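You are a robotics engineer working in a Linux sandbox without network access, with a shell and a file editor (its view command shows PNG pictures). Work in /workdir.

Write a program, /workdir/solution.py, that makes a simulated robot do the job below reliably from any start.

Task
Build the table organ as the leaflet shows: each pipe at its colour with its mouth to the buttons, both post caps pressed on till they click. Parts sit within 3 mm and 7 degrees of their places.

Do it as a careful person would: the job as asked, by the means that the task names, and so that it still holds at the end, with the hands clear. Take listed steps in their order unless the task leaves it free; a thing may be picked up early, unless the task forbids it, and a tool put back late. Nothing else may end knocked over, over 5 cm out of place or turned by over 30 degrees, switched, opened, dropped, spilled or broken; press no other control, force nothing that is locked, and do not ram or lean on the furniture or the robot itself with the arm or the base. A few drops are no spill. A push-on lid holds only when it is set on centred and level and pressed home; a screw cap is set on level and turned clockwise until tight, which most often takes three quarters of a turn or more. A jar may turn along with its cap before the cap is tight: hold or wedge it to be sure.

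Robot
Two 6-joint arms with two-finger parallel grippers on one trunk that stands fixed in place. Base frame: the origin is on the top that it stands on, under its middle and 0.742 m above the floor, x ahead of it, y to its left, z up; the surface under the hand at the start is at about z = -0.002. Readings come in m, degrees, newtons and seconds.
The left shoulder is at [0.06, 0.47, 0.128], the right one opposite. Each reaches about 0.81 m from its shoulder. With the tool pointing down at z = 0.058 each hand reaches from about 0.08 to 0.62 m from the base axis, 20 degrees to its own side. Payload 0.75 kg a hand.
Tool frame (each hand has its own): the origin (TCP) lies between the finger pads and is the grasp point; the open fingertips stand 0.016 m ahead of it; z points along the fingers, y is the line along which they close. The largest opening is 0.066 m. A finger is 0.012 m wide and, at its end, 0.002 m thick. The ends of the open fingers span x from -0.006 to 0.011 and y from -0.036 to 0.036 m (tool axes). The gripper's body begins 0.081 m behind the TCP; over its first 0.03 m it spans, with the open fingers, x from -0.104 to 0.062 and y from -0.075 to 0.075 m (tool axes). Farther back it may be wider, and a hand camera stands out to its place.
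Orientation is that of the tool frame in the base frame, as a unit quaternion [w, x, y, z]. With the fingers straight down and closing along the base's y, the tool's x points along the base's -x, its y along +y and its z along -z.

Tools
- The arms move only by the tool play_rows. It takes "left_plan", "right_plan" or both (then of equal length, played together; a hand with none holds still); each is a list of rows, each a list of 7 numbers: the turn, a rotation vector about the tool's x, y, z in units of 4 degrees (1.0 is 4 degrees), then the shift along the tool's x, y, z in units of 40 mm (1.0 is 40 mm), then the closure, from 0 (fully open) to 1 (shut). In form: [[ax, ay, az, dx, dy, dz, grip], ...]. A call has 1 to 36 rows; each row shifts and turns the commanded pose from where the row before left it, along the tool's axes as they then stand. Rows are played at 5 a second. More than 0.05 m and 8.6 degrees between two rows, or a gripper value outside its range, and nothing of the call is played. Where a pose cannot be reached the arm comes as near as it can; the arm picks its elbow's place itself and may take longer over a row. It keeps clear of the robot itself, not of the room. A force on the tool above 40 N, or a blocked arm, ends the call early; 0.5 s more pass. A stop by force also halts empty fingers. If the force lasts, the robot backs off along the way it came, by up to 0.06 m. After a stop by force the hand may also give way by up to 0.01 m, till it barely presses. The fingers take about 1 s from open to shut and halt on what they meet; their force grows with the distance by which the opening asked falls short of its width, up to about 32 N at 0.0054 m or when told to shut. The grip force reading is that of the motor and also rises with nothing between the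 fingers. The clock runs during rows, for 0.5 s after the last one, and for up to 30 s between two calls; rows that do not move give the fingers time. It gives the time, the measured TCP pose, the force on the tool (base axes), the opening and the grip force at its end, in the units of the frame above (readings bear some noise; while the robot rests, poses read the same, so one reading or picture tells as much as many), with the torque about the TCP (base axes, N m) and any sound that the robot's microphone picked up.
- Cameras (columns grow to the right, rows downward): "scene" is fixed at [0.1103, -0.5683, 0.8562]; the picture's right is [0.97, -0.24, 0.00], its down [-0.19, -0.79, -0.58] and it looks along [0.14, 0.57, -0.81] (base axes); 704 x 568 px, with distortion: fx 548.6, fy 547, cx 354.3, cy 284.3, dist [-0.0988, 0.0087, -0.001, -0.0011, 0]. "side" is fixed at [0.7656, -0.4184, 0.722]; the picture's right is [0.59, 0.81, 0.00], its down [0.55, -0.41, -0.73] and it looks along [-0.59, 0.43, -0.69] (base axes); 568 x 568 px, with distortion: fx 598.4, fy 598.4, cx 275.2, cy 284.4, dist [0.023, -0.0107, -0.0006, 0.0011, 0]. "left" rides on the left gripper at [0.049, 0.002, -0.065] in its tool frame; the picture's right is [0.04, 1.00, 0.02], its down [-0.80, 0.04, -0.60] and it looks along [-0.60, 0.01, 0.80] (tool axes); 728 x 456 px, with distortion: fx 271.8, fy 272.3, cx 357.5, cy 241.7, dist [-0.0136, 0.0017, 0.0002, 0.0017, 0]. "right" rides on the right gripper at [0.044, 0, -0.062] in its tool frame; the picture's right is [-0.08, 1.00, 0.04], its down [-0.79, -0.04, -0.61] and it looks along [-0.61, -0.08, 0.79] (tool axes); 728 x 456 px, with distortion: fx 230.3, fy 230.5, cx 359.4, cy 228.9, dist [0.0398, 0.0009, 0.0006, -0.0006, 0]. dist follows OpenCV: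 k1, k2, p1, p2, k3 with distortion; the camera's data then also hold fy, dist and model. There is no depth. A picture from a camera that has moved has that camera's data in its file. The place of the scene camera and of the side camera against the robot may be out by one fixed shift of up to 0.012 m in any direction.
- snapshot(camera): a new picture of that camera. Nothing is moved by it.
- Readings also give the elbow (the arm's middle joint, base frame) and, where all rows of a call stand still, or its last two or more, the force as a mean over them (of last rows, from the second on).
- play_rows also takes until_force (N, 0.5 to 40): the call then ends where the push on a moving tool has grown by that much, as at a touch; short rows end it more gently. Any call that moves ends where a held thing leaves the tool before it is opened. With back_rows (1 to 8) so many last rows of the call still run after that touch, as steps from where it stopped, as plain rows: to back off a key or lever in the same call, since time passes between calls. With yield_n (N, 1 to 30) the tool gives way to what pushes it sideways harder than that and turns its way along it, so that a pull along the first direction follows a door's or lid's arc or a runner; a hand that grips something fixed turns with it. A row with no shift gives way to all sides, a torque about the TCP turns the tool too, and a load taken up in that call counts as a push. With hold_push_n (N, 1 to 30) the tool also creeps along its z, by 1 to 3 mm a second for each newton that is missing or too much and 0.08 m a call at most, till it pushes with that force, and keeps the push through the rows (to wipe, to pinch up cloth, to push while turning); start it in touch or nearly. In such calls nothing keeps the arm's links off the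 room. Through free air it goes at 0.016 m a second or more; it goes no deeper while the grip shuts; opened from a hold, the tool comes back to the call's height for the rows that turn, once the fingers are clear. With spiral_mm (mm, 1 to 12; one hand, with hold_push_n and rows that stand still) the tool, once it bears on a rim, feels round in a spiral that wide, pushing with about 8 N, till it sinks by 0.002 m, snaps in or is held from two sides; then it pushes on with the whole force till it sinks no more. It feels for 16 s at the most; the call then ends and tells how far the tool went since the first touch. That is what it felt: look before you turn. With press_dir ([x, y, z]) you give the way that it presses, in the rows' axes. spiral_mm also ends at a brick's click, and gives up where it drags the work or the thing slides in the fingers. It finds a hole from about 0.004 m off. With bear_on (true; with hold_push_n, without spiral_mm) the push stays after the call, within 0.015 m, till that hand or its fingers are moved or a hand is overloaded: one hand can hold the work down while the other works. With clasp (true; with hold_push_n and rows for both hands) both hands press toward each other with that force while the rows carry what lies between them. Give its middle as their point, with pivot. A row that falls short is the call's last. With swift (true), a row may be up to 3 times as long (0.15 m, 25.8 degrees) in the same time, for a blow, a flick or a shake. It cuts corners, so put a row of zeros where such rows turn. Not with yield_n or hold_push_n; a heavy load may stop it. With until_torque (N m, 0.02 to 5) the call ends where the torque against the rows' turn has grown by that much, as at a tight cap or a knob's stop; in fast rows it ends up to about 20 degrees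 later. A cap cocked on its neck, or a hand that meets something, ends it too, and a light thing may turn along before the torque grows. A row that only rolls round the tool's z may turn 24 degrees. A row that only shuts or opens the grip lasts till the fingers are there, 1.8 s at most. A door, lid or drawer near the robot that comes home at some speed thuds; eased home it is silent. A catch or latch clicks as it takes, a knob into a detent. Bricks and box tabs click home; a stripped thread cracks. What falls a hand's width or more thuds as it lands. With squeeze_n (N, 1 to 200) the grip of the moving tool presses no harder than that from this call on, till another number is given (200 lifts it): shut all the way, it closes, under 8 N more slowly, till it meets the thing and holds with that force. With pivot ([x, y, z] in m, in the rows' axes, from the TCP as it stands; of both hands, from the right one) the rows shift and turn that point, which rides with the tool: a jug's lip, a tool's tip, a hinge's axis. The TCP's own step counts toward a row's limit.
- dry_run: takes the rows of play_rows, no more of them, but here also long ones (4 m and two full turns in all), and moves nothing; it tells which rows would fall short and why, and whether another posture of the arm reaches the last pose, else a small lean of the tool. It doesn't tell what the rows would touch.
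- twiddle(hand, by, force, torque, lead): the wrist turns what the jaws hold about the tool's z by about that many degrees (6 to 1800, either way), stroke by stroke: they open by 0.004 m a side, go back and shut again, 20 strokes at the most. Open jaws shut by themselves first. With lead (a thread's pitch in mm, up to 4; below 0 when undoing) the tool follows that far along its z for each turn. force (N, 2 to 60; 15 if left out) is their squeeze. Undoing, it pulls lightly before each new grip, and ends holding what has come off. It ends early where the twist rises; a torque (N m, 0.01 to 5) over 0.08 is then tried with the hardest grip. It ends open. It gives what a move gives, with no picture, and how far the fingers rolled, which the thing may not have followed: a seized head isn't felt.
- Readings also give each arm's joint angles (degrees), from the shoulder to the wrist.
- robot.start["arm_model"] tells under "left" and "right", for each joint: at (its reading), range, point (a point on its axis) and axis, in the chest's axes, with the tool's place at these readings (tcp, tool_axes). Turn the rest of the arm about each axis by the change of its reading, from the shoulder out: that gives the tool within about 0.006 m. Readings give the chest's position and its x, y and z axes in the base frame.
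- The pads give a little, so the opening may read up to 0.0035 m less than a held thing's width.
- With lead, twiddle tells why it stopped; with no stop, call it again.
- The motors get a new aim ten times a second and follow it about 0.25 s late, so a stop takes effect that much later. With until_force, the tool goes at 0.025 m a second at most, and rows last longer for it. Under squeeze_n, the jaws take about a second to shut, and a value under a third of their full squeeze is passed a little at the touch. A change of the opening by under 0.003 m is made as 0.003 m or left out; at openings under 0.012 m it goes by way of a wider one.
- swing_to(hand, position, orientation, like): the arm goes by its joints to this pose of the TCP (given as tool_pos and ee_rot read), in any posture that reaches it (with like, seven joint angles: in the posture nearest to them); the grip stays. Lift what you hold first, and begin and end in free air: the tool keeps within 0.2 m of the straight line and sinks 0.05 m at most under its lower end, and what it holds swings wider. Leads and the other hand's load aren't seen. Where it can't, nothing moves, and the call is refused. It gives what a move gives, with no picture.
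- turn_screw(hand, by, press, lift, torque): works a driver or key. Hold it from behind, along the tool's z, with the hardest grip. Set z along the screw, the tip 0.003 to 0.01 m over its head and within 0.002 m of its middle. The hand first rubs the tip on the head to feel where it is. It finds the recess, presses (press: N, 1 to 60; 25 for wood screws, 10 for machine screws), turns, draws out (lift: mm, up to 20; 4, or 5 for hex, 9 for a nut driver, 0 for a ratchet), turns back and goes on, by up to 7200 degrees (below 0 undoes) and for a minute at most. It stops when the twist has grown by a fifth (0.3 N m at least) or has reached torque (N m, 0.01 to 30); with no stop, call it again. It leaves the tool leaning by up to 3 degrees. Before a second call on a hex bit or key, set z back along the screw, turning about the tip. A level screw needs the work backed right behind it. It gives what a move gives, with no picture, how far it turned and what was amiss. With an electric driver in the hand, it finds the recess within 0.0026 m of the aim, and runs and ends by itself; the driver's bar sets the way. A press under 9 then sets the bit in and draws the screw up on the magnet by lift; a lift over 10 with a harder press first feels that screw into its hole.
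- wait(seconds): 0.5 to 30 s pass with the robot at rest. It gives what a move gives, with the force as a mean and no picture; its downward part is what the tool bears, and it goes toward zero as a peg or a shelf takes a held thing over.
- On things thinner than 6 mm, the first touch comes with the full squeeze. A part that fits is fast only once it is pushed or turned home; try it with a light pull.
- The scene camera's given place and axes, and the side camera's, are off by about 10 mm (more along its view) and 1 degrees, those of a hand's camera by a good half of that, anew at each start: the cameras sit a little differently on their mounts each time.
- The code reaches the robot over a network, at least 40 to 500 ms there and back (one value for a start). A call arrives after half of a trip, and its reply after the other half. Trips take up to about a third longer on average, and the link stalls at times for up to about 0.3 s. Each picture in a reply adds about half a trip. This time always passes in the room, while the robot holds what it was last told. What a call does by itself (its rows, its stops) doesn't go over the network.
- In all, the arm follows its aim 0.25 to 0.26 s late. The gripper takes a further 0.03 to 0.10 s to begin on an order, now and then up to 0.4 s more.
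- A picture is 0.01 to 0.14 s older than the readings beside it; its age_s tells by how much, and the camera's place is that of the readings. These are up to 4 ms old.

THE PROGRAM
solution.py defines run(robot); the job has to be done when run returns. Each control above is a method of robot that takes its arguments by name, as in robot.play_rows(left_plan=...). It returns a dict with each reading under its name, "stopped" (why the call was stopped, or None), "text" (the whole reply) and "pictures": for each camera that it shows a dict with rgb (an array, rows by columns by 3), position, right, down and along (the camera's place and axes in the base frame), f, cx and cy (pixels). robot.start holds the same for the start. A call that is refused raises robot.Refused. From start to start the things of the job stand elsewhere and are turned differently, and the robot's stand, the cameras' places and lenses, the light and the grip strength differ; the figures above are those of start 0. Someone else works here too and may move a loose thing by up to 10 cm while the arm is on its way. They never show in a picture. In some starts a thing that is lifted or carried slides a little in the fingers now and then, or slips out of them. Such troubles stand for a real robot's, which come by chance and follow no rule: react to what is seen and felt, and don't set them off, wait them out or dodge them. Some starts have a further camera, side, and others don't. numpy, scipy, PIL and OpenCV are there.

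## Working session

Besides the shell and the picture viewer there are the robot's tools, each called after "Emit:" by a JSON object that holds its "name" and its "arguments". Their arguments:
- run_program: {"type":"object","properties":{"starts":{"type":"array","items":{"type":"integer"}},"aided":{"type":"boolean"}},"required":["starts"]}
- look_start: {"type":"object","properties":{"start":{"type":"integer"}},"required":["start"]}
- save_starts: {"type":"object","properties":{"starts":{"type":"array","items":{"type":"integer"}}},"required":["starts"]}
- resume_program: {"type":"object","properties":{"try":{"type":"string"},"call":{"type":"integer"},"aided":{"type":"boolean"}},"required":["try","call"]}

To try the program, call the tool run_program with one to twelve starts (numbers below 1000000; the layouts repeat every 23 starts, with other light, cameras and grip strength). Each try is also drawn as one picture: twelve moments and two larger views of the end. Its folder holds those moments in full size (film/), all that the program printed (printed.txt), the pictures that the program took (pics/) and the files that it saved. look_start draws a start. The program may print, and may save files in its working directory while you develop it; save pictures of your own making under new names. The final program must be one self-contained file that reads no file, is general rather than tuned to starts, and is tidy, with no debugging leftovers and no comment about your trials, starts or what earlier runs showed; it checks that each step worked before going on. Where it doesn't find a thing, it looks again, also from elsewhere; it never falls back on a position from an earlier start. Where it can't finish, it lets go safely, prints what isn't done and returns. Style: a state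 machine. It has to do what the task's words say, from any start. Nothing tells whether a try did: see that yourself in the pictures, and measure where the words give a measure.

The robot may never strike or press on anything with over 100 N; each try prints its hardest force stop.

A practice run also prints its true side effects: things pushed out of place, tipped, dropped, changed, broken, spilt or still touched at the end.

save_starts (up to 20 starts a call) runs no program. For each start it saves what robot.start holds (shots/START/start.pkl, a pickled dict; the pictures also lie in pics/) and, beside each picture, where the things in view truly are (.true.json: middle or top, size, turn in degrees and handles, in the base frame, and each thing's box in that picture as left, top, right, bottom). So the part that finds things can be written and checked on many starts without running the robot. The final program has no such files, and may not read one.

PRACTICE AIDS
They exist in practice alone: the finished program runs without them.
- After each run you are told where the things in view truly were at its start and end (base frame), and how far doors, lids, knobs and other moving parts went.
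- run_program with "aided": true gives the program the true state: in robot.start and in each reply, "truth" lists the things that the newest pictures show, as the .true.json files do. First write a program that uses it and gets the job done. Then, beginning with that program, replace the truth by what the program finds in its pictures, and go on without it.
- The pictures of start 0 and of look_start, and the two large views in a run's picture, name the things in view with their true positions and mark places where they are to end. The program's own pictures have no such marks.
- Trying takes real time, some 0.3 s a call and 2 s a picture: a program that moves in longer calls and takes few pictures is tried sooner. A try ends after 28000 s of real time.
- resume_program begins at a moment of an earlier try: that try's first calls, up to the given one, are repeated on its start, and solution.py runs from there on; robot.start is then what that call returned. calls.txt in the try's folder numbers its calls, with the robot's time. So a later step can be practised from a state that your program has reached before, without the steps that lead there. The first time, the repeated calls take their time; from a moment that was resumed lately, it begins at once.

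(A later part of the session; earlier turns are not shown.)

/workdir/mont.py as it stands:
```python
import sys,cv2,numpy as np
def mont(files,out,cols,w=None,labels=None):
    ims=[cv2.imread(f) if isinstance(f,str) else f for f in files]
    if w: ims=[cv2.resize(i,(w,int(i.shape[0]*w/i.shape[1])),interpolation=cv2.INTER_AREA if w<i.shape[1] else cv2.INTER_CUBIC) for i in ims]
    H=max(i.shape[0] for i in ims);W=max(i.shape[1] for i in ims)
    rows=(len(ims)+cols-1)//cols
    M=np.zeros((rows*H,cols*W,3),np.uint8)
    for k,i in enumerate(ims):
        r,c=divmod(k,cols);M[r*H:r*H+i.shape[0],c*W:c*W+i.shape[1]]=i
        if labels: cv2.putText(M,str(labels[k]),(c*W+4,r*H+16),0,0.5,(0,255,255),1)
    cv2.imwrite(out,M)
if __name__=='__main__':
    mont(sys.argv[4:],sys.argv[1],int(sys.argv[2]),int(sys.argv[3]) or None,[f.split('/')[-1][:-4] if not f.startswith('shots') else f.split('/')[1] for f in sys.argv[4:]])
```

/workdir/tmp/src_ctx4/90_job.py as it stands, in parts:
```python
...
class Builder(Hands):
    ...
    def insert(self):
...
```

Emit:
{"name": "run_program", "arguments": {"starts": [102,115,116,117,118,119,120,121,122,124,125,126]}}

```text
start 102: the program ran to its end; ended at 1718 s after 913 calls; force stops 0; side effects: none; picture: runs/034_start102/film.png
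truly, at the start (base frame, m): pipe rack middle [0.248, -0.045, 0.016], turned 92.0 degrees; red tipped pipe middle [0.447, -0.293, 0.095], turned 93.0 degrees; organ button middle [0.314, 0.154, 0.023], turned 89.0 degrees; orange tipped pipe middle [0.413, 0.265, 0.086], turned 2.0 degrees; organ button middle [0.259, 0.205, 0.023], turned 8.0 degrees; yellow tipped pipe middle [0.416, 0.213, 0.079], turned -175.0 degrees; organ button middle [0.379, 0.246, 0.023], turned -166.0 degrees; green tipped pipe middle [0.419, 0.16, 0.075], turned 88.0 degrees; organ button middle [0.375, 0.325, 0.023], turned -175.0 degrees; teal tipped pipe middle [0.444, -0.241, 0.069], turned 93.0 degrees; organ button middle [0.364, -0.265, 0.023], turned 149.0 degrees; blue tipped pipe middle [0.454, -0.398, 0.063], turned 93.0 degrees; organ button middle [0.342, -0.3, 0.023], turned -114.0 degrees; purple tipped pipe middle [0.41, 0.318, 0.058], turned 9.0 degrees; organ button middle [0.382, -0.298, 0.023], turned 132.0 degrees; white tipped pipe middle [0.45, -0.346, 0.055], turned 99.0 degrees
truly, at the end (base frame, m): pipe rack middle [0.4, -0.043, 0.104], turned 95.0 degrees; red tipped pipe middle [0.391, 0.054, 0.126], turned -85.0 degrees; organ button middle [0.33, -0.008, 0.05], turned 31.0 degrees; orange tipped pipe middle [0.394, 0.026, 0.118], turned -85.0 degrees; organ button middle [0.332, -0.035, 0.05], turned -34.0 degrees; yellow tipped pipe middle [0.396, -0.001, 0.111], turned -85.0 degrees; organ button middle [0.327, 0.02, 0.05], turned -179.0 degrees; green tipped pipe middle [0.399, -0.029, 0.107], turned -85.0 degrees; organ button middle [0.325, 0.048, 0.05], turned 111.0 degrees; teal tipped pipe middle [0.401, -0.057, 0.1], turned -85.0 degrees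; organ button middle [0.339, -0.118, 0.05], turned 121.0 degrees; blue tipped pipe middle [0.403, -0.085, 0.095], turned -85.0 degrees; organ button middle [0.334, -0.062, 0.05], turned -23.0 degrees; purple tipped pipe middle [0.406, -0.112, 0.09], turned -84.0 degrees; organ button middle [0.337, -0.09, 0.05], turned 44.0 degrees; white tipped pipe middle [0.409, -0.14, 0.087], turned -84.0 degrees
The organ is built.

start 115: the program ran to its end; ended at 1942 s after 854 calls; force stops 0; side effects: none; picture: runs/034_start115/film.png
truly, at the start (base frame, m): pipe rack middle [0.191, -0.02, 0.017], turned 97.0 degrees; red tipped pipe middle [0.405, -0.258, 0.093], turned 1.0 degrees; organ button middle [0.257, 0.171, 0.023], turned 63.0 degrees; orange tipped pipe middle [0.353, 0.232, 0.085], turned -168.0 degrees; organ button middle [0.293, 0.224, 0.023], turned 120.0 degrees; yellow tipped pipe middle [0.41, -0.309, 0.078], turned -168.0 degrees; organ button middle [0.267, 0.297, 0.023], turned 39.0 degrees; green tipped pipe middle [0.359, 0.181, 0.074], turned 96.0 degrees; organ button middle [0.216, 0.301, 0.023], turned 67.0 degrees; teal tipped pipe middle [0.415, -0.359, 0.068], turned 96.0 degrees; organ button middle [0.323, -0.183, 0.023], turned 158.0 degrees; blue tipped pipe middle [0.343, 0.334, 0.063], turned 96.0 degrees; organ button middle [0.28, -0.235, 0.023], turned -154.0 degrees; purple tipped pipe middle [0.348, 0.283, 0.058], turned 0.0 degrees; organ button middle [0.283, -0.329, 0.023], turned -65.0 degrees; white tipped pipe middle [0.393, -0.178, 0.055], turned 92.0 degrees
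truly, at the end (base frame, m): pipe rack middle [0.341, -0.023, 0.103], turned 96.0 degrees; red tipped pipe middle [0.332, 0.071, 0.124], turned -84.0 degrees; organ button middle [0.267, 0.064, 0.05], turned -42.0 degrees; orange tipped pipe middle [0.335, 0.044, 0.115], turned -84.0 degrees; organ button middle [0.27, 0.037, 0.05], turned 28.0 degrees; yellow tipped pipe middle [0.337, 0.017, 0.109], turned -84.0 degrees; organ button middle [0.273, 0.01, 0.05], turned -37.0 degrees; green tipped pipe middle [0.34, -0.01, 0.105], turned -84.0 degrees; organ button middle [0.275, -0.016, 0.05], turned -128.0 degrees; teal tipped pipe middle [0.342, -0.037, 0.098], turned -84.0 degrees; organ button middle [0.286, -0.123, 0.05], turned 83.0 degrees; blue tipped pipe middle [0.345, -0.064, 0.093], turned -84.0 degrees; organ button middle [0.28, -0.07, 0.05], turned 71.0 degrees; purple tipped pipe middle [0.348, -0.09, 0.088], turned -84.0 degrees; organ button middle [0.278, -0.043, 0.05], turned 145.0 degrees; white tipped pipe middle [0.351, -0.117, 0.086], turned -85.0 degrees
The organ is built.

start 116: the program ran to its end; ended at 1928 s after 878 calls; force stops 0; side effects: none; picture: runs/034_start116/film.png
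truly, at the start (base frame, m): pipe rack middle [0.236, -0.04, 0.018], turned 85.0 degrees; red tipped pipe middle [0.431, -0.404, 0.098], turned -82.0 degrees; organ button middle [0.35, 0.179, 0.024], turned -50.0 degrees; orange tipped pipe middle [0.407, 0.33, 0.089], turned 7.0 degrees; organ button middle [0.27, 0.237, 0.024], turned -169.0 degrees; yellow tipped pipe middle [0.429, -0.35, 0.082], turned 92.0 degrees; organ button middle [0.352, 0.289, 0.024], turned -105.0 degrees; green tipped pipe middle [0.426, -0.242, 0.078], turned -4.0 degrees; organ button middle [0.262, 0.378, 0.017], turned -139.0 degrees; teal tipped pipe middle [0.41, 0.222, 0.071], turned 92.0 degrees; organ button middle [0.364, -0.273, 0.024], turned -137.0 degrees; blue tipped pipe middle [0.412, 0.168, 0.066], turned -90.0 degrees; organ button middle [0.365, -0.317, 0.024], turned 141.0 degrees; purple tipped pipe middle [0.408, 0.276, 0.061], turned 92.0 degrees; organ button middle [0.345, -0.355, 0.024], turned -100.0 degrees; white tipped pipe middle [0.427, -0.296, 0.058], turned -92.0 degrees
truly, at the end (base frame, m): pipe rack middle [0.384, -0.04, 0.108], turned 92.0 degrees; red tipped pipe middle [0.38, 0.059, 0.131], turned -88.0 degrees; organ button middle [0.313, 0.028, 0.053], turned -50.0 degrees; orange tipped pipe middle [0.381, 0.03, 0.122], turned -88.0 degrees; organ button middle [0.315, -0.029, 0.053], turned -34.0 degrees; yellow tipped pipe middle [0.382, 0.002, 0.114], turned -88.0 degrees; organ button middle [0.313, -0.001, 0.053], turned 166.0 degrees; green tipped pipe middle [0.384, -0.026, 0.11], turned -88.0 degrees; organ button middle [0.311, 0.056, 0.053], turned 56.0 degrees; teal tipped pipe middle [0.385, -0.055, 0.104], turned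 -88.0 degrees; organ button middle [0.32, -0.143, 0.053], turned -151.0 degrees; blue tipped pipe middle [0.386, -0.083, 0.098], turned -88.0 degrees; organ button middle [0.318, -0.086, 0.053], turned -142.0 degrees; purple tipped pipe middle [0.387, -0.112, 0.093], turned -89.0 degrees; organ button middle [0.316, -0.058, 0.053], turned 141.0 degrees; white tipped pipe middle [0.388, -0.139, 0.09], turned -88.0 degrees
The organ is built.

start 117: the program ran to its end; ended at 1746 s after 957 calls; force stops 0; side effects: none; picture: runs/034_start117/film.png
truly, at the start (base frame, m): pipe rack middle [0.222, -0.031, 0.014], turned 103.0 degrees; red tipped pipe middle [0.467, -0.234, 0.093], turned 103.0 degrees; organ button middle [0.281, 0.217, 0.02], turned -175.0 degrees; orange tipped pipe middle [0.325, 0.364, 0.084], turned 17.0 degrees; organ button middle [0.247, 0.236, 0.02], turned -141.0 degrees; yellow tipped pipe middle [0.337, 0.312, 0.077], turned 10.0 degrees; organ button middle [0.235, 0.288, 0.02], turned -70.0 degrees; green tipped pipe middle [0.362, 0.21, 0.073], turned 109.0 degrees; organ button middle [0.223, 0.339, 0.02], turned -77.0 degrees; teal tipped pipe middle [0.455, -0.183, 0.067], turned -72.0 degrees; organ button middle [0.422, -0.176, 0.02], turned 15.0 degrees; blue tipped pipe middle [0.492, -0.337, 0.061], turned -173.0 degrees; organ button middle [0.405, -0.224, 0.02], turned -154.0 degrees; purple tipped pipe middle [0.48, -0.285, 0.056], turned 14.0 degrees; organ button middle [0.429, -0.278, 0.02], turned 155.0 degrees; white tipped pipe middle [0.35, 0.261, 0.053], turned -73.0 degrees
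truly, at the end (base frame, m): pipe rack middle [0.379, 0.006, 0.103], turned 103.0 degrees; red tipped pipe middle [0.356, 0.1, 0.125], turned -77.0 degrees; organ button middle [0.291, 0.085, 0.048], turned -103.0 degrees; orange tipped pipe middle [0.363, 0.073, 0.116], turned -77.0 degrees; organ button middle [0.303, 0.031, 0.048], turned 9.0 degrees; yellow tipped pipe middle [0.369, 0.046, 0.109], turned -77.0 degrees; organ button middle [0.31, 0.003, 0.048], turned 110.0 degrees; green tipped pipe middle [0.375, 0.019, 0.105], turned -77.0 degrees; organ button middle [0.297, 0.058, 0.048], turned 74.0 degrees; teal tipped pipe middle [0.382, -0.008, 0.098], turned -77.0 degrees; organ button middle [0.335, -0.105, 0.048], turned -61.0 degrees; blue tipped pipe middle [0.388, -0.035, 0.093], turned -77.0 degrees; organ button middle [0.329, -0.078, 0.048], turned 176.0 degrees; purple tipped pipe middle [0.394, -0.062, 0.088], turned -77.0 degrees; organ button middle [0.323, -0.051, 0.048], turned -143.0 degrees; white tipped pipe middle [0.401, -0.089, 0.085], turned -77.0 degrees
Setback: the fingers missed the white button
The organ is built.

start 118: the program ran to its end; ended at 1528 s after 818 calls; force stops 0; side effects: none; picture: runs/034_start118/film.png
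truly, at the start (base frame, m): pipe rack middle [0.256, -0.052, 0.01], turned 98.0 degrees; red tipped pipe middle [0.411, 0.294, 0.088], turned 0.0 degrees; organ button middle [0.317, 0.179, 0.016], turned -28.0 degrees; orange tipped pipe middle [0.406, 0.347, 0.08], turned 96.0 degrees; organ button middle [0.377, 0.2, 0.016], turned 41.0 degrees; yellow tipped pipe middle [0.416, 0.242, 0.073], turned 96.0 degrees; organ button middle [0.275, 0.241, 0.016], turned -133.0 degrees; green tipped pipe middle [0.473, -0.315, 0.069], turned -169.0 degrees; organ button middle [0.37, 0.363, 0.016], turned -87.0 degrees; teal tipped pipe middle [0.478, -0.367, 0.062], turned -169.0 degrees; organ button middle [0.38, -0.207, 0.016], turned 111.0 degrees; blue tipped pipe middle [0.468, -0.263, 0.057], turned -78.0 degrees; organ button middle [0.398, -0.286, 0.016], turned 85.0 degrees; purple tipped pipe middle [0.462, -0.21, 0.052], turned -87.0 degrees; organ button middle [0.368, -0.326, 0.016], turned 109.0 degrees; white tipped pipe middle [0.422, 0.19, 0.049], turned 3.0 degrees
truly, at the end (base frame, m): pipe rack middle [0.409, -0.012, 0.098], turned 97.0 degrees; red tipped pipe middle [0.397, 0.084, 0.12], turned -83.0 degrees; organ button middle [0.336, 0.021, 0.044], turned 63.0 degrees; orange tipped pipe middle [0.4, 0.056, 0.111], turned -83.0 degrees; organ button middle [0.334, 0.048, 0.044], turned 27.0 degrees; yellow tipped pipe middle [0.403, 0.029, 0.104], turned -83.0 degrees; organ button middle [0.341, -0.007, 0.044], turned 34.0 degrees; green tipped pipe middle [0.407, 0.001, 0.1], turned -83.0 degrees; organ button middle [0.33, 0.076, 0.044], turned 110.0 degrees; teal tipped pipe middle [0.41, -0.026, 0.094], turned -83.0 degrees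; organ button middle [0.351, -0.089, 0.044], turned 56.0 degrees; blue tipped pipe middle [0.413, -0.053, 0.088], turned -83.0 degrees; organ button middle [0.347, -0.062, 0.044], turned 147.0 degrees; purple tipped pipe middle [0.417, -0.081, 0.083], turned -83.0 degrees; organ button middle [0.344, -0.034, 0.044], turned 5.0 degrees; white tipped pipe middle [0.421, -0.108, 0.081], turned -83.0 degrees
The organ is built.

start 119: the program ran to its end; ended at 1810 s after 937 calls; force stops 0; side effects: none; picture: runs/034_start119/film.png
truly, at the start (base frame, m): pipe rack middle [0.23, -0.034, 0.012], turned 102.0 degrees; red tipped pipe middle [0.353, 0.288, 0.089], turned 102.0 degrees; organ button middle [0.308, 0.21, 0.018], turned -56.0 degrees; orange tipped pipe middle [0.462, -0.251, 0.08], turned -84.0 degrees; organ button middle [0.262, 0.216, 0.018], turned -173.0 degrees; yellow tipped pipe middle [0.483, -0.352, 0.074], turned 102.0 degrees; organ button middle [0.295, 0.26, 0.018], turned 78.0 degrees; green tipped pipe middle [0.452, -0.2, 0.07], turned 102.0 degrees; organ button middle [0.272, 0.329, 0.018], turned 119.0 degrees; teal tipped pipe middle [0.343, 0.338, 0.063], turned -163.0 degrees; organ button middle [0.352, -0.197, 0.018], turned 176.0 degrees; blue tipped pipe middle [0.473, -0.302, 0.058], turned 102.0 degrees; organ button middle [0.396, -0.254, 0.018], turned 125.0 degrees; purple tipped pipe middle [0.363, 0.237, 0.053], turned 6.0 degrees; organ button middle [0.429, -0.348, 0.018], turned -34.0 degrees; white tipped pipe middle [0.373, 0.186, 0.05], turned 108.0 degrees
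truly, at the end (base frame, m): pipe rack middle [0.382, -0.012, 0.098], turned 102.0 degrees; red tipped pipe middle [0.362, 0.081, 0.12], turned -78.0 degrees; organ button middle [0.303, 0.041, 0.045], turned -82.0 degrees; orange tipped pipe middle [0.367, 0.054, 0.111], turned -78.0 degrees; organ button middle [0.315, -0.013, 0.045], turned 7.0 degrees; yellow tipped pipe middle [0.373, 0.028, 0.105], turned -78.0 degrees; organ button middle [0.309, 0.014, 0.045], turned -10.0 degrees; green tipped pipe middle [0.379, 0.001, 0.101], turned -78.0 degrees; organ button middle [0.298, 0.067, 0.045], turned -79.0 degrees; teal tipped pipe middle [0.384, -0.025, 0.094], turned -78.0 degrees; organ button middle [0.332, -0.092, 0.045], turned 148.0 degrees; blue tipped pipe middle [0.391, -0.052, 0.089], turned -78.0 degrees; organ button middle [0.321, -0.04, 0.045], turned 36.0 degrees; purple tipped pipe middle [0.396, -0.079, 0.084], turned -78.0 degrees; organ button middle [0.326, -0.066, 0.045], turned 27.0 degrees; white tipped pipe middle [0.402, -0.105, 0.081], turned -78.0 degrees
Setback: the brass cap was not seen in its place
Setback: the right arm was stopped: stopped in row 6 (right hand): the held thing left the tool; the commanded pose is now the measured one
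The organ is built.

start 120: the program ran to its end; ended at 1754 s after 906 calls; force stops 0; side effects: none; picture: runs/034_start120/film.png
truly, at the start (base frame, m): pipe rack middle [0.232, -0.058, 0.01], turned 104.0 degrees; red tipped pipe middle [0.447, -0.267, 0.091], turned -169.0 degrees; organ button middle [0.327, 0.175, 0.017], turned -124.0 degrees; orange tipped pipe middle [0.383, 0.195, 0.082], turned -76.0 degrees; organ button middle [0.293, 0.23, 0.017], turned 92.0 degrees; yellow tipped pipe middle [0.462, -0.374, 0.075], turned -88.0 degrees; organ button middle [0.308, 0.273, 0.017], turned 72.0 degrees; green tipped pipe middle [0.361, 0.355, 0.07], turned 14.0 degrees; organ button middle [0.309, 0.311, 0.017], turned -67.0 degrees; teal tipped pipe middle [0.369, 0.302, 0.064], turned -76.0 degrees; organ button middle [0.372, -0.202, 0.017], turned 137.0 degrees; blue tipped pipe middle [0.376, 0.249, 0.058], turned 12.0 degrees; organ button middle [0.34, -0.281, 0.017], turned 156.0 degrees; purple tipped pipe middle [0.454, -0.32, 0.053], turned 98.0 degrees; organ button middle [0.392, -0.282, 0.017], turned -101.0 degrees; white tipped pipe middle [0.44, -0.213, 0.05], turned 104.0 degrees
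truly, at the end (base frame, m): pipe rack middle [0.379, -0.012, 0.101], turned -82.0 degrees; red tipped pipe middle [0.364, 0.086, 0.123], turned -82.0 degrees; organ button middle [0.297, 0.077, 0.045], turned -78.0 degrees; orange tipped pipe middle [0.368, 0.058, 0.114], turned -82.0 degrees; organ button middle [0.309, -0.008, 0.045], turned 47.0 degrees; yellow tipped pipe middle [0.372, 0.03, 0.107], turned -82.0 degrees; organ button middle [0.305, 0.021, 0.045], turned -17.0 degrees; green tipped pipe middle [0.377, 0.002, 0.103], turned -82.0 degrees; organ button middle [0.301, 0.049, 0.045], turned -127.0 degrees; teal tipped pipe middle [0.381, -0.026, 0.096], turned -82.0 degrees; organ button middle [0.32, -0.092, 0.045], turned 18.0 degrees; blue tipped pipe middle [0.384, -0.054, 0.091], turned -82.0 degrees; organ button middle [0.312, -0.036, 0.045], turned 42.0 degrees; purple tipped pipe middle [0.388, -0.082, 0.085], turned -82.0 degrees; organ button middle [0.317, -0.064, 0.045], turned -74.0 degrees; white tipped pipe middle [0.393, -0.11, 0.083], turned -82.0 degrees
Setback: the right arm did not follow
Setback: the right arm did not follow
Setback: the right arm was stopped: stopped in row 12 (right hand): the held thing left the tool; the commanded pose is now the measured one
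The organ is built.

start 121: the program ran to its end; ended at 1702 s after 879 calls; force stops 0; side effects: none; picture: runs/034_start121/film.png
truly, at the start (base frame, m): pipe rack middle [0.277, 0.08, 0.017], turned 96.0 degrees; red tipped pipe middle [0.431, 0.381, 0.096], turned 95.0 degrees; organ button middle [0.406, 0.249, 0.023], turned -105.0 degrees; orange tipped pipe middle [0.441, 0.276, 0.087], turned -177.0 degrees; organ button middle [0.314, 0.305, 0.023], turned -159.0 degrees; yellow tipped pipe middle [0.489, -0.233, 0.08], turned 95.0 degrees; organ button middle [0.282, 0.327, 0.023], turned -177.0 degrees; green tipped pipe middle [0.427, 0.434, 0.076], turned 101.0 degrees; organ button middle [0.343, 0.455, 0.023], turned 149.0 degrees; teal tipped pipe middle [0.484, -0.18, 0.069], turned -177.0 degrees; organ button middle [0.416, -0.108, 0.023], turned -50.0 degrees; blue tipped pipe middle [0.436, 0.329, 0.064], turned 95.0 degrees; organ button middle [0.347, -0.209, 0.023], turned 179.0 degrees; purple tipped pipe middle [0.494, -0.286, 0.059], turned 101.0 degrees; organ button middle [0.402, -0.237, 0.023], turned 101.0 degrees; white tipped pipe middle [0.479, -0.127, 0.056], turned 95.0 degrees
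truly, at the end (base frame, m): pipe rack middle [0.426, 0.073, 0.105], turned 96.0 degrees; red tipped pipe middle [0.416, 0.171, 0.128], turned -84.0 degrees; organ button middle [0.349, 0.164, 0.051], turned -150.0 degrees; orange tipped pipe middle [0.419, 0.142, 0.119], turned -84.0 degrees; organ button middle [0.354, 0.108, 0.051], turned -39.0 degrees; yellow tipped pipe middle [0.421, 0.115, 0.112], turned -84.0 degrees; organ button middle [0.357, 0.08, 0.051], turned 48.0 degrees; green tipped pipe middle [0.424, 0.087, 0.108], turned -84.0 degrees; organ button middle [0.351, 0.136, 0.051], turned -60.0 degrees; teal tipped pipe middle [0.427, 0.059, 0.101], turned -84.0 degrees; organ button middle [0.368, -0.031, 0.051], turned -64.0 degrees; blue tipped pipe middle [0.43, 0.031, 0.096], turned -84.0 degrees; organ button middle [0.36, 0.052, 0.051], turned -74.0 degrees; purple tipped pipe middle [0.433, 0.004, 0.09], turned -84.0 degrees; organ button middle [0.362, 0.025, 0.051], turned -48.0 degrees; white tipped pipe middle [0.436, -0.025, 0.088], turned -84.0 degrees
The organ is built.

start 122: the program ran to its end; ended at 2109 s after 1065 calls; force stops 0; side effects: none; picture: runs/034_start122/film.png
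truly, at the start (base frame, m): pipe rack middle [0.242, 0.017, 0.011], turned 91.0 degrees; red tipped pipe middle [0.437, -0.248, 0.092], turned -88.0 degrees; organ button middle [0.34, 0.207, 0.017], turned 155.0 degrees; orange tipped pipe middle [0.42, 0.274, 0.083], turned -82.0 degrees; organ button middle [0.361, 0.25, 0.017], turned -124.0 degrees; yellow tipped pipe middle [0.422, 0.219, 0.075], turned -178.0 degrees; organ button middle [0.31, 0.324, 0.017], turned -147.0 degrees; green tipped pipe middle [0.441, -0.356, 0.071], turned 8.0 degrees; organ button middle [0.311, 0.419, 0.017], turned 60.0 degrees; teal tipped pipe middle [0.439, -0.302, 0.065], turned 92.0 degrees; organ button middle [0.346, -0.194, 0.017], turned -171.0 degrees; blue tipped pipe middle [0.436, -0.194, 0.059], turned -93.0 degrees; organ button middle [0.376, -0.263, 0.017], turned -89.0 degrees; purple tipped pipe middle [0.419, 0.328, 0.054], turned 176.0 degrees; organ button middle [0.362, -0.297, 0.017], turned 86.0 degrees; white tipped pipe middle [0.417, 0.382, 0.051], turned 92.0 degrees
truly, at the end (base frame, m): pipe rack middle [0.385, 0.015, 0.102], turned 91.0 degrees; red tipped pipe middle [0.382, 0.115, 0.124], turned -89.0 degrees; organ button middle [0.313, 0.113, 0.046], turned -28.0 degrees; orange tipped pipe middle [0.383, 0.087, 0.115], turned -89.0 degrees; organ button middle [0.314, 0.056, 0.046], turned -3.0 degrees; yellow tipped pipe middle [0.384, 0.058, 0.108], turned -89.0 degrees; organ button middle [0.315, 0.028, 0.046], turned 5.0 degrees; green tipped pipe middle [0.385, 0.029, 0.104], turned -89.0 degrees; organ button middle [0.314, 0.085, 0.046], turned -151.0 degrees; teal tipped pipe middle [0.385, 0.0, 0.097], turned -89.0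 degrees; organ button middle [0.318, -0.087, 0.046], turned 142.0 degrees; blue tipped pipe middle [0.385, -0.028, 0.092], turned -89.0 degrees; organ button middle [0.317, -0.03, 0.046], turned -14.0 degrees; purple tipped pipe middle [0.387, -0.057, 0.086], turned -89.0 degrees; organ button middle [0.316, -0.001, 0.046], turned -17.0 degrees; white tipped pipe middle [0.387, -0.084, 0.084], turned -88.0 degrees
Setback: the purple pipe is stuck
Setback: the purple pipe was not seen in its place
Setback: the purple pipe was not seen in its place
Setback: the white button was not seen in its place
Setback: the white button was not seen in its place
Setback: the white button could not be made out at its seat
Setback: the white button did not go in
Setback: the white button could not be made out at its seat
The organ is built.

start 124: the program ran to its end; ended at 1871 s after 953 calls; force stops 0; side effects: none; picture: runs/034_start124/film.png
truly, at the start (base frame, m): pipe rack middle [0.228, 0.002, 0.014], turned 92.0 degrees; red tipped pipe middle [0.42, 0.188, 0.092], turned 90.0 degrees; organ button middle [0.37, 0.226, 0.02], turned -160.0 degrees; orange tipped pipe middle [0.422, -0.267, 0.083], turned 90.0 degrees; organ button middle [0.315, 0.24, 0.02], turned -78.0 degrees; yellow tipped pipe middle [0.42, 0.293, 0.076], turned -84.0 degrees; organ button middle [0.35, 0.323, 0.02], turned 85.0 degrees; green tipped pipe middle [0.42, 0.346, 0.072], turned 90.0 degrees; organ button middle [0.468, 0.418, 0.012], turned -68.0 degrees; teal tipped pipe middle [0.422, -0.319, 0.066], turned 174.0 degrees; organ button middle [0.368, -0.236, 0.02], turned -86.0 degrees; blue tipped pipe middle [0.422, -0.214, 0.061], turned 90.0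 degrees; organ button middle [0.294, -0.269, 0.02], turned -165.0 degrees; purple tipped pipe middle [0.422, -0.372, 0.055], turned -6.0 degrees; organ button middle [0.339, -0.329, 0.02], turned -130.0 degrees; white tipped pipe middle [0.42, 0.241, 0.053], turned 6.0 degrees
truly, at the end (base frame, m): pipe rack middle [0.388, -0.014, 0.102], turned 90.0 degrees; red tipped pipe middle [0.388, 0.083, 0.124], turned -90.0 degrees; organ button middle [0.321, 0.056, 0.048], turned -172.0 degrees; orange tipped pipe middle [0.388, 0.055, 0.115], turned -90.0 degrees; organ button middle [0.321, 0.0, 0.048], turned 73.0 degrees; yellow tipped pipe middle [0.388, 0.028, 0.108], turned -90.0 degrees; organ button middle [0.321, 0.027, 0.048], turned -5.0 degrees; green tipped pipe middle [0.388, 0.0, 0.104], turned -90.0 degrees; organ button middle [0.321, 0.083, 0.048], turned -157.0 degrees; teal tipped pipe middle [0.388, -0.027, 0.097], turned -90.0 degrees; organ button middle [0.321, -0.083, 0.048], turned 140.0 degrees; blue tipped pipe middle [0.388, -0.055, 0.092], turned -89.0 degrees; organ button middle [0.321, -0.028, 0.048], turned -102.0 degrees; purple tipped pipe middle [0.388, -0.083, 0.087], turned -90.0 degrees; organ button middle [0.321, -0.056, 0.048], turned 125.0 degrees; white tipped pipe middle [0.388, -0.111, 0.084], turned -91.0 degrees
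Setback: the left arm was stopped: stopped in row 7 (left hand): the held thing left the tool; the commanded pose is now the measured one
Setback: the fingers missed the brass cap
Setback: the white button was not seen in its place
The organ is built.

start 125: the program ran to its end; ended at 1650 s after 874 calls; force stops 0; side effects: none; picture: runs/034_start125/film.png
truly, at the start (base frame, m): pipe rack middle [0.248, -0.045, 0.016], turned 92.0 degrees; red tipped pipe middle [0.447, -0.293, 0.095], turned 94.0 degrees; organ button middle [0.314, 0.154, 0.023], turned 89.0 degrees; orange tipped pipe middle [0.413, 0.266, 0.086], turned 2.0 degrees; organ button middle [0.259, 0.205, 0.023], turned 9.0 degrees; yellow tipped pipe middle [0.416, 0.213, 0.079], turned -175.0 degrees; organ button middle [0.379, 0.246, 0.023], turned -166.0 degrees; green tipped pipe middle [0.419, 0.16, 0.075], turned 88.0 degrees; organ button middle [0.375, 0.325, 0.023], turned -175.0 degrees; teal tipped pipe middle [0.444, -0.241, 0.069], turned 94.0 degrees; organ button middle [0.364, -0.265, 0.023], turned 149.0 degrees; blue tipped pipe middle [0.454, -0.398, 0.063], turned 94.0 degrees; organ button middle [0.342, -0.3, 0.023], turned -114.0 degrees; purple tipped pipe middle [0.41, 0.318, 0.058], turned 9.0 degrees; organ button middle [0.382, -0.297, 0.023], turned 132.0 degrees; white tipped pipe middle [0.451, -0.346, 0.055], turned 100.0 degrees
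truly, at the end (base frame, m): pipe rack middle [0.397, -0.043, 0.104], turned 93.0 degrees; red tipped pipe middle [0.392, 0.054, 0.126], turned -87.0 degrees; organ button middle [0.328, -0.005, 0.05], turned 179.0 degrees; orange tipped pipe middle [0.393, 0.026, 0.118], turned -87.0 degrees; organ button middle [0.329, -0.033, 0.05], turned -31.0 degrees; yellow tipped pipe middle [0.394, -0.001, 0.111], turned -87.0 degrees; organ button middle [0.326, 0.022, 0.05], turned 179.0 degrees; green tipped pipe middle [0.396, -0.029, 0.107], turned -87.0 degrees; organ button middle [0.325, 0.05, 0.05], turned 110.0 degrees; teal tipped pipe middle [0.397, -0.057, 0.1], turned -87.0 degrees; organ button middle [0.334, -0.116, 0.05], turned 27.0 degrees; blue tipped pipe middle [0.399, -0.084, 0.095], turned -87.0 degrees; organ button middle [0.331, -0.06, 0.05], turned -26.0 degrees; purple tipped pipe middle [0.4, -0.112, 0.09], turned -87.0 degrees; organ button middle [0.332, -0.088, 0.05], turned 42.0 degrees; white tipped pipe middle [0.403, -0.14, 0.087], turned -87.0 degrees
The organ is built.

start 126: the program ran to its end; ended at 1905 s after 903 calls; force stops 0; side effects: none; picture: runs/034_start126/film.png
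truly, at the start (base frame, m): pipe rack middle [0.256, -0.026, 0.01], turned -88.0 degrees; red tipped pipe middle [0.443, 0.146, 0.086], turned -8.0 degrees; organ button middle [0.319, 0.15, 0.016], turned -80.0 degrees; orange tipped pipe middle [0.421, -0.399, 0.078], turned -86.0 degrees; organ button middle [0.371, 0.204, 0.016], turned 65.0 degrees; yellow tipped pipe middle [0.425, -0.296, 0.071], turned 88.0 degrees; organ button middle [0.362, 0.263, 0.016], turned 151.0 degrees; green tipped pipe middle [0.449, 0.3, 0.067], turned 90.0 degrees; organ button middle [0.401, 0.316, 0.016], turned -97.0 degrees; teal tipped pipe middle [0.423, -0.347, 0.061], turned 89.0 degrees; organ button middle [0.355, -0.216, 0.016], turned 25.0 degrees; blue tipped pipe middle [0.447, 0.249, 0.056], turned 175.0 degrees; organ button middle [0.291, -0.287, 0.016], turned 71.0 degrees; purple tipped pipe middle [0.445, 0.198, 0.05], turned 176.0 degrees; organ button middle [0.356, -0.333, 0.016], turned 34.0 degrees; white tipped pipe middle [0.428, -0.245, 0.048], turned 4.0 degrees
truly, at the end (base frame, m): pipe rack middle [0.399, -0.049, 0.096], turned -92.0 degrees; red tipped pipe middle [0.402, 0.046, 0.117], turned -92.0 degrees; organ button middle [0.335, 0.021, 0.043], turned -140.0 degrees; orange tipped pipe middle [0.401, 0.018, 0.109], turned -92.0 degrees; organ button middle [0.335, -0.006, 0.043], turned 171.0 degrees; yellow tipped pipe middle [0.4, -0.008, 0.102], turned -92.0 degrees; organ button middle [0.334, -0.034, 0.043], turned -73.0 degrees; green tipped pipe middle [0.399, -0.035, 0.098], turned -92.0 degrees; organ button middle [0.337, 0.048, 0.043], turned 128.0 degrees; teal tipped pipe middle [0.399, -0.062, 0.092], turned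 -92.0 degrees; organ button middle [0.331, -0.115, 0.043], turned -4.0 degrees; blue tipped pipe middle [0.398, -0.089, 0.086], turned -92.0 degrees; organ button middle [0.333, -0.06, 0.043], turned -78.0 degrees; purple tipped pipe middle [0.397, -0.116, 0.081], turned -92.0 degrees; organ button middle [0.332, -0.087, 0.043], turned 125.0 degrees; white tipped pipe middle [0.396, -0.143, 0.079], turned -92.0 degrees
The organ is built.
```

```bash
cd /workdir && cat > dev/ends.py <<'E'
# ends.py RUNPREFIX : the review pictures (left and right hand) of each try
import sys,glob,cv2,numpy as np; sys.path.insert(0,'/workdir')
from mont import mont
ims=[];lab=[]
for d in sorted(glob.glob(f'/workdir/runs/{sys.argv[1]}_*')):
    for side in('left','right'):
        f=sorted(glob.glob(f'{d}/pics/*_{side}.png'),key=lambda f:int(f.split('/')[-1].split('_')[0]))[-1]
        ims.append((255*(cv2.imread(f)[:300,110:620]/255.)**.8).astype(np.uint8)); lab.append(d.split('start')[-1]+side[0])
mont(ims,'/workdir/tmp/m.png',4,440,lab)
E
python3 dev/ends.py 034
```

```text
(no output)
```

View /workdir/tmp/m.png

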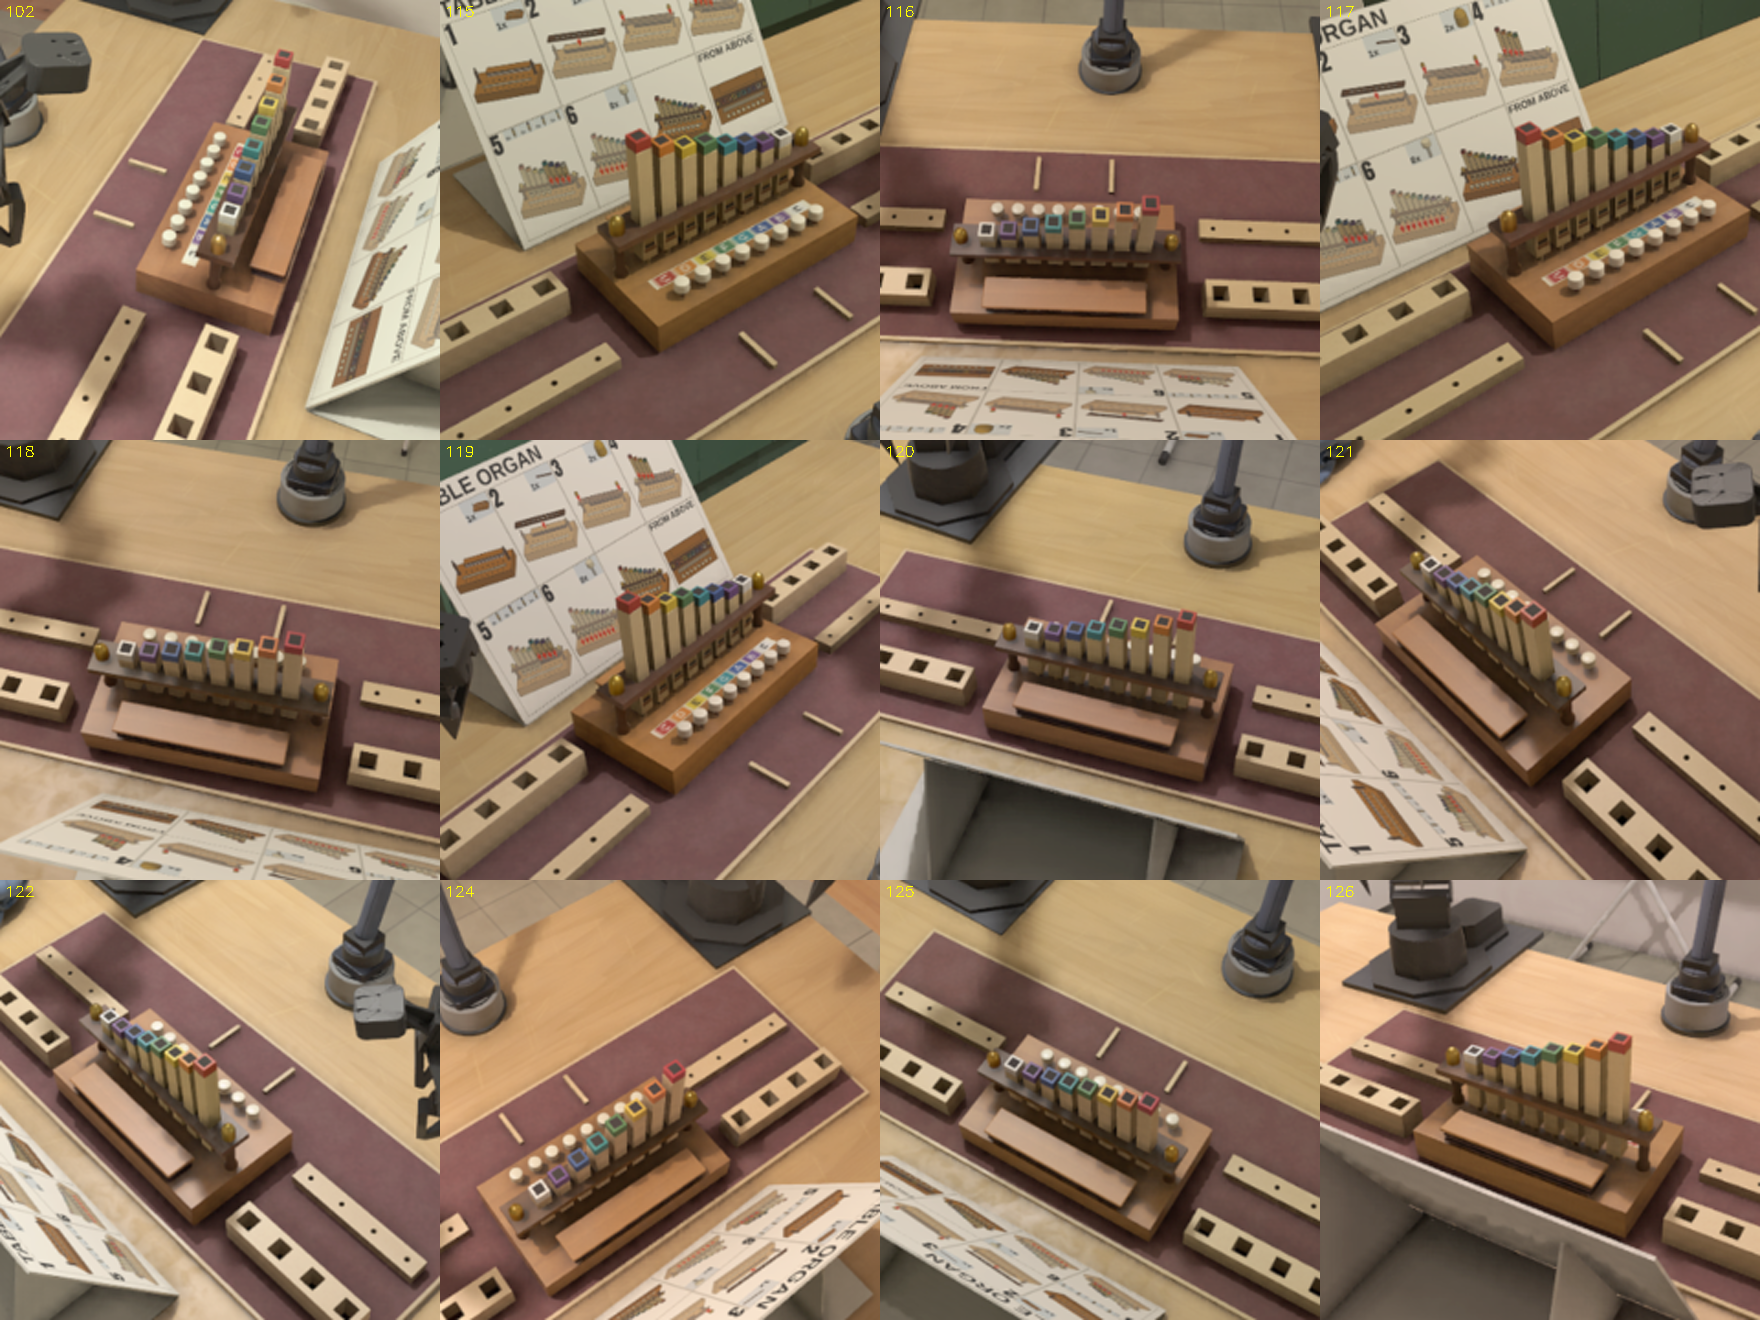

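```bash
cd /workdir && md5sum solution.py && ls runs/034_start120/film | tr '\n' ' '; cat > dev/ends2.py <<'E'
# ends2.py RUNPREFIX : the last scene frame of each try, cropped round the organ
import sys,glob,cv2,numpy as np; sys.path.insert(0,'/workdir')
from mont import mont
ims=[];lab=[]
for d in sorted(glob.glob(f'/workdir/runs/{sys.argv[1]}_*')):
    I=cv2.imread(sorted(glob.glob(f'{d}/film/*'))[int(sys.argv[2])]); H=cv2.cvtColor(I,cv2.COLOR_BGR2HSV)
    m=cv2.GaussianBlur(np.float32((H[...,0]>4)&(H[...,0]<16)&(H[...,1]>165)),(0,0),25); m[:170]=0; m[:,:260]=0; m[:,520:]=0; m[430:]=0
    y,x=np.unravel_index(m.argmax(),m.shape); y=max(y,160); x=max(x,130)
    ims.append((255*(I[y-160:y+80,x-120:x+120]/255.)**.75).astype(np.uint8)); lab.append(d.split('start')[-1])
mont(ims,'/workdir/tmp/m.png',4,440,lab)
E
python3 dev/ends2.py 034 11
```

```text
f6d7ef62cc2e8e101a30b09b1f2172b2  solution.py
00_0s.png 01_48s.png 02_109s.png 03_161s.png 04_234s.png 05_409s.png 06_563s.png 07_884s.png 08_1035s.png 09_1231s.png 10_1517s.png 11_1754s.png 
```

View /workdir/tmp/m.png

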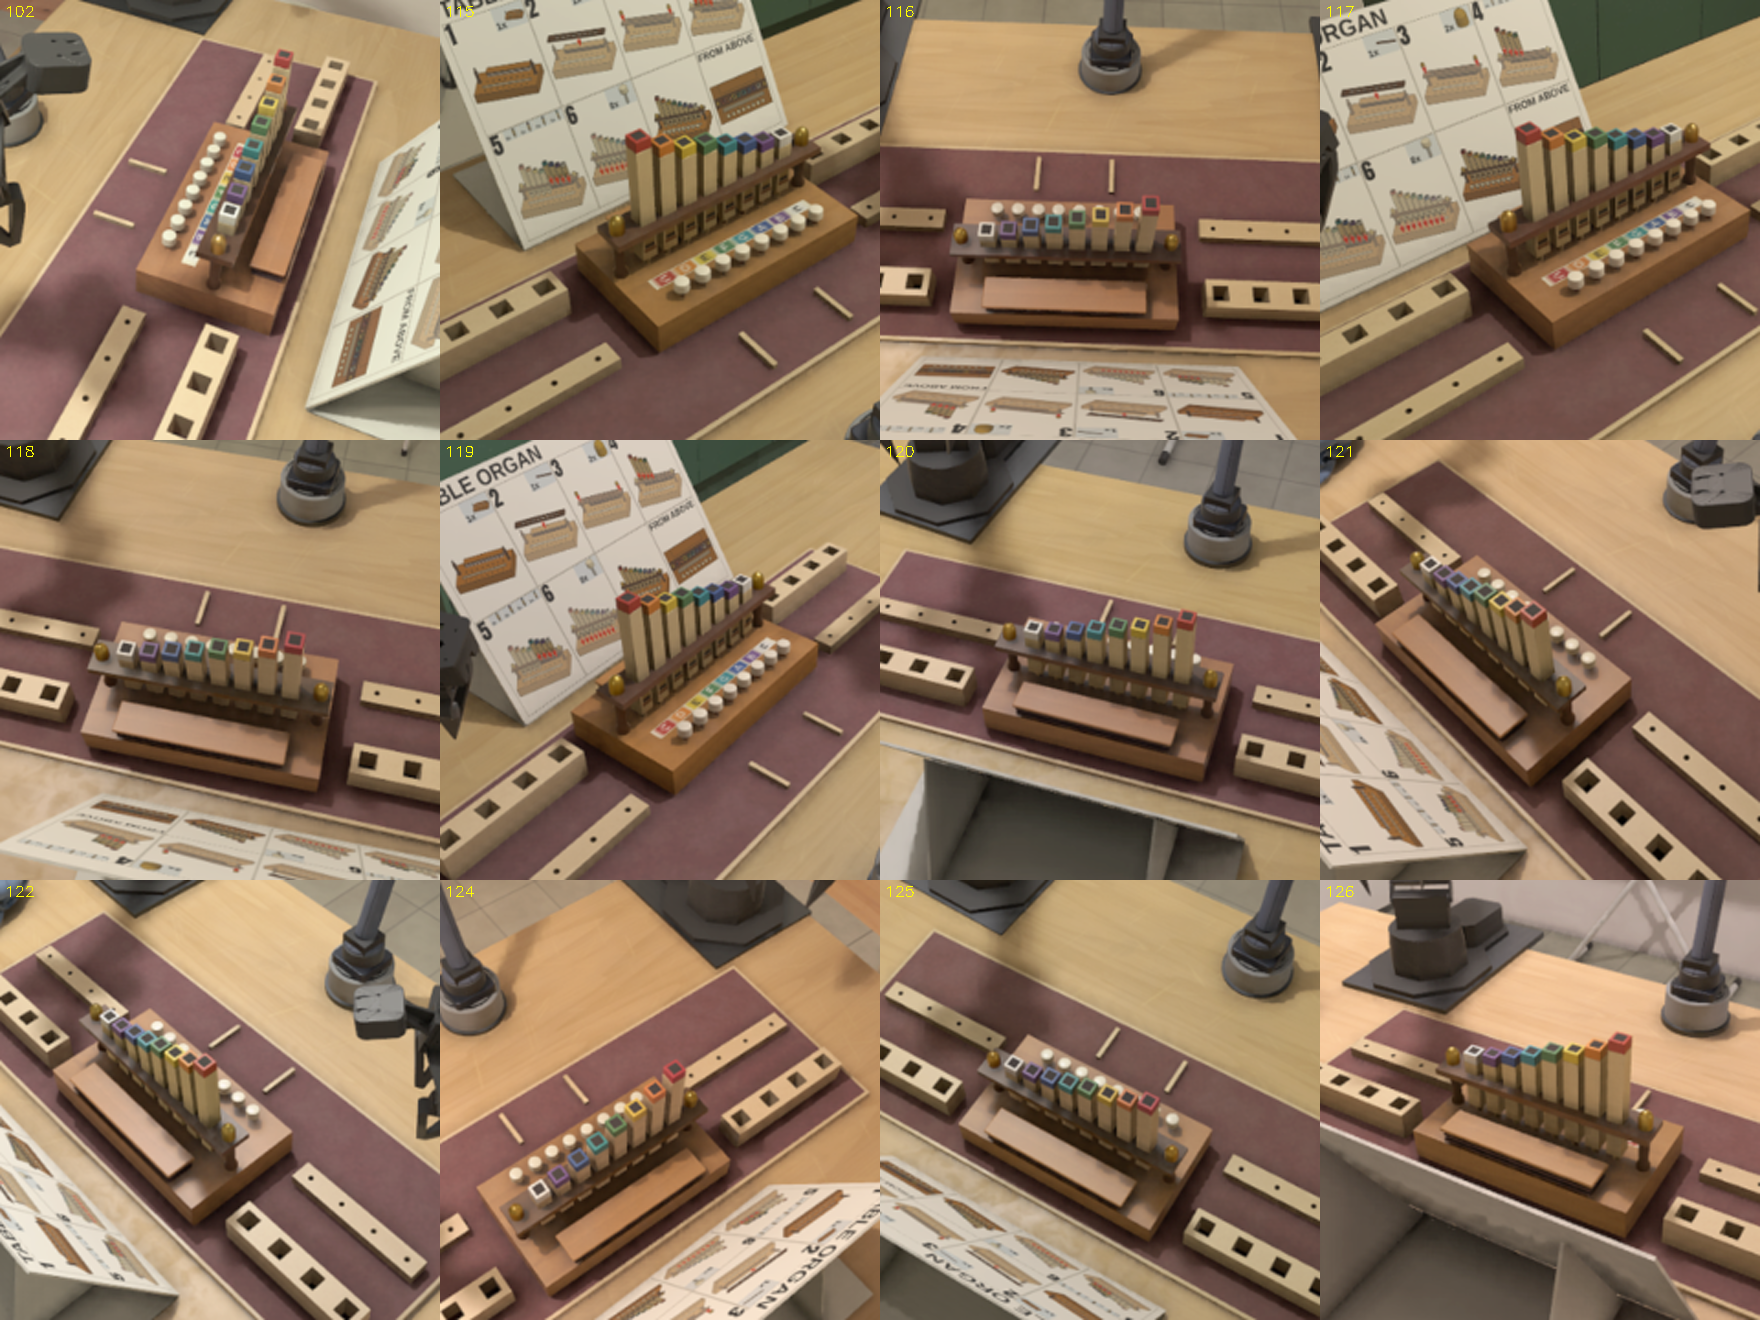

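```bash
cd /workdir && cat > dev/sbp.py <<'E'
# sbp.py RUN... : the pictures just before and after each recover of a plain try
import sys,glob
for r in sys.argv[1:]:
    d=f'/workdir/runs/{r}'; P=sorted((int(f.split('/')[-1].split('_')[0]),f.split('_')[-1][0]) for f in glob.glob(d+'/pics/*.png'))
    W=[int(l.split()[0]) for l in open(d+'/calls.txt') if ' wait' in l][1:]; T=[l.strip()[9:70] for l in open(d+'/printed.txt') if l.startswith('Setback')]
    for w,t in zip(W,T): print(r,w,t,['%d%s'%p for p in P if p[0]<w][-3:],['%d%s'%p for p in P if p[0]>w][:3])
E
python3 dev/sbp.py 034_start{117,119,120,122,124} 031_start{101,104,107,109,110}
```

```text
034_start117 890 the fingers missed the white button ['882l', '883r', '887r'] ['892r', '895r', '898l']
034_start119 150 the brass cap was not seen in its place ['137l', '140l', '145r'] ['154r', '157l', '159r']
034_start119 225 the right arm was stopped: stopped in row 6 (right hand): the ['219r', '221l', '222r'] ['229l', '230r', '233l']
034_start120 200 the right arm did not follow ['191l', '197r', '199l'] ['207l', '208r', '211l']
034_start120 219 the right arm did not follow ['211l', '212r', '218l'] ['231r', '243r', '246r']
034_start120 240 the right arm was stopped: stopped in row 12 (right hand): th ['212r', '218l', '231r'] ['243r', '246r', '252r']
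034_start122 474 the purple pipe is stuck ['462r', '466r', '471r'] ['477l', '480l', '482r']
034_start122 491 the purple pipe was not seen in its place ['482r', '483l', '490r'] ['497r', '498l', '501l']
034_start122 505 the purple pipe was not seen in its place ['498l', '501l', '502r'] ['508l', '514l', '528l']
034_start122 733 the white button was not seen in its place ['721l', '726l', '731l'] ['734l', '738r', '740l']
034_start122 789 the white button was not seen in its place ['783l', '784r', '788l'] ['796l', '799l', '802l']
034_start122 821 the white button could not be made out at its seat ['811l', '815l', '820l'] ['824l', '827r', '829l']
034_start122 874 the white button did not go in ['864l', '869l', '872l'] ['875r', '877l', '878r']
034_start122 889 the white button could not be made out at its seat ['878r', '882r', '883l'] ['892r', '894l', '895r']
034_start124 194 the left arm was stopped: stopped in row 7 (left hand): the h ['182r', '185r', '189r'] ['195r', '198r', '201l']
034_start124 261 the fingers missed the brass cap ['249l', '254l', '258l'] ['263l', '264r', '271l']
034_start124 773 the white button was not seen in its place ['763l', '764r', '768l'] ['774l', '777l', '780r']
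031_start101 197 the right arm did not follow ['183l', '189l', '192l'] ['199l', '200r', '207l']
031_start101 403 the red pipe was not seen in its place ['390r', '394l', '401l'] ['404l', '410r', '413r']
031_start104 158 the left arm was stopped: stopped in row 7 (left hand): the h ['148l', '154l', '157l'] ['160r', '162l', '163r']
031_start107 609 the purple pipe has shifted in the fingers ['601r', '604l', '607l'] ['611l', '616l', '630r']
031_start109 192 the brass cap was not seen in its place ['181l', '186l', '189l'] ['193r', '195l', '196r']
031_start109 212 the right arm was stopped: stopped in row 5 (right hand): the ['203r', '207l', '208r'] ['214l', '225r', '233r']
031_start110 542 the right arm was stopped: stopped in row 6 (right hand): the ['531r', '536r', '539r'] ['543l', '546l', '548r']
```

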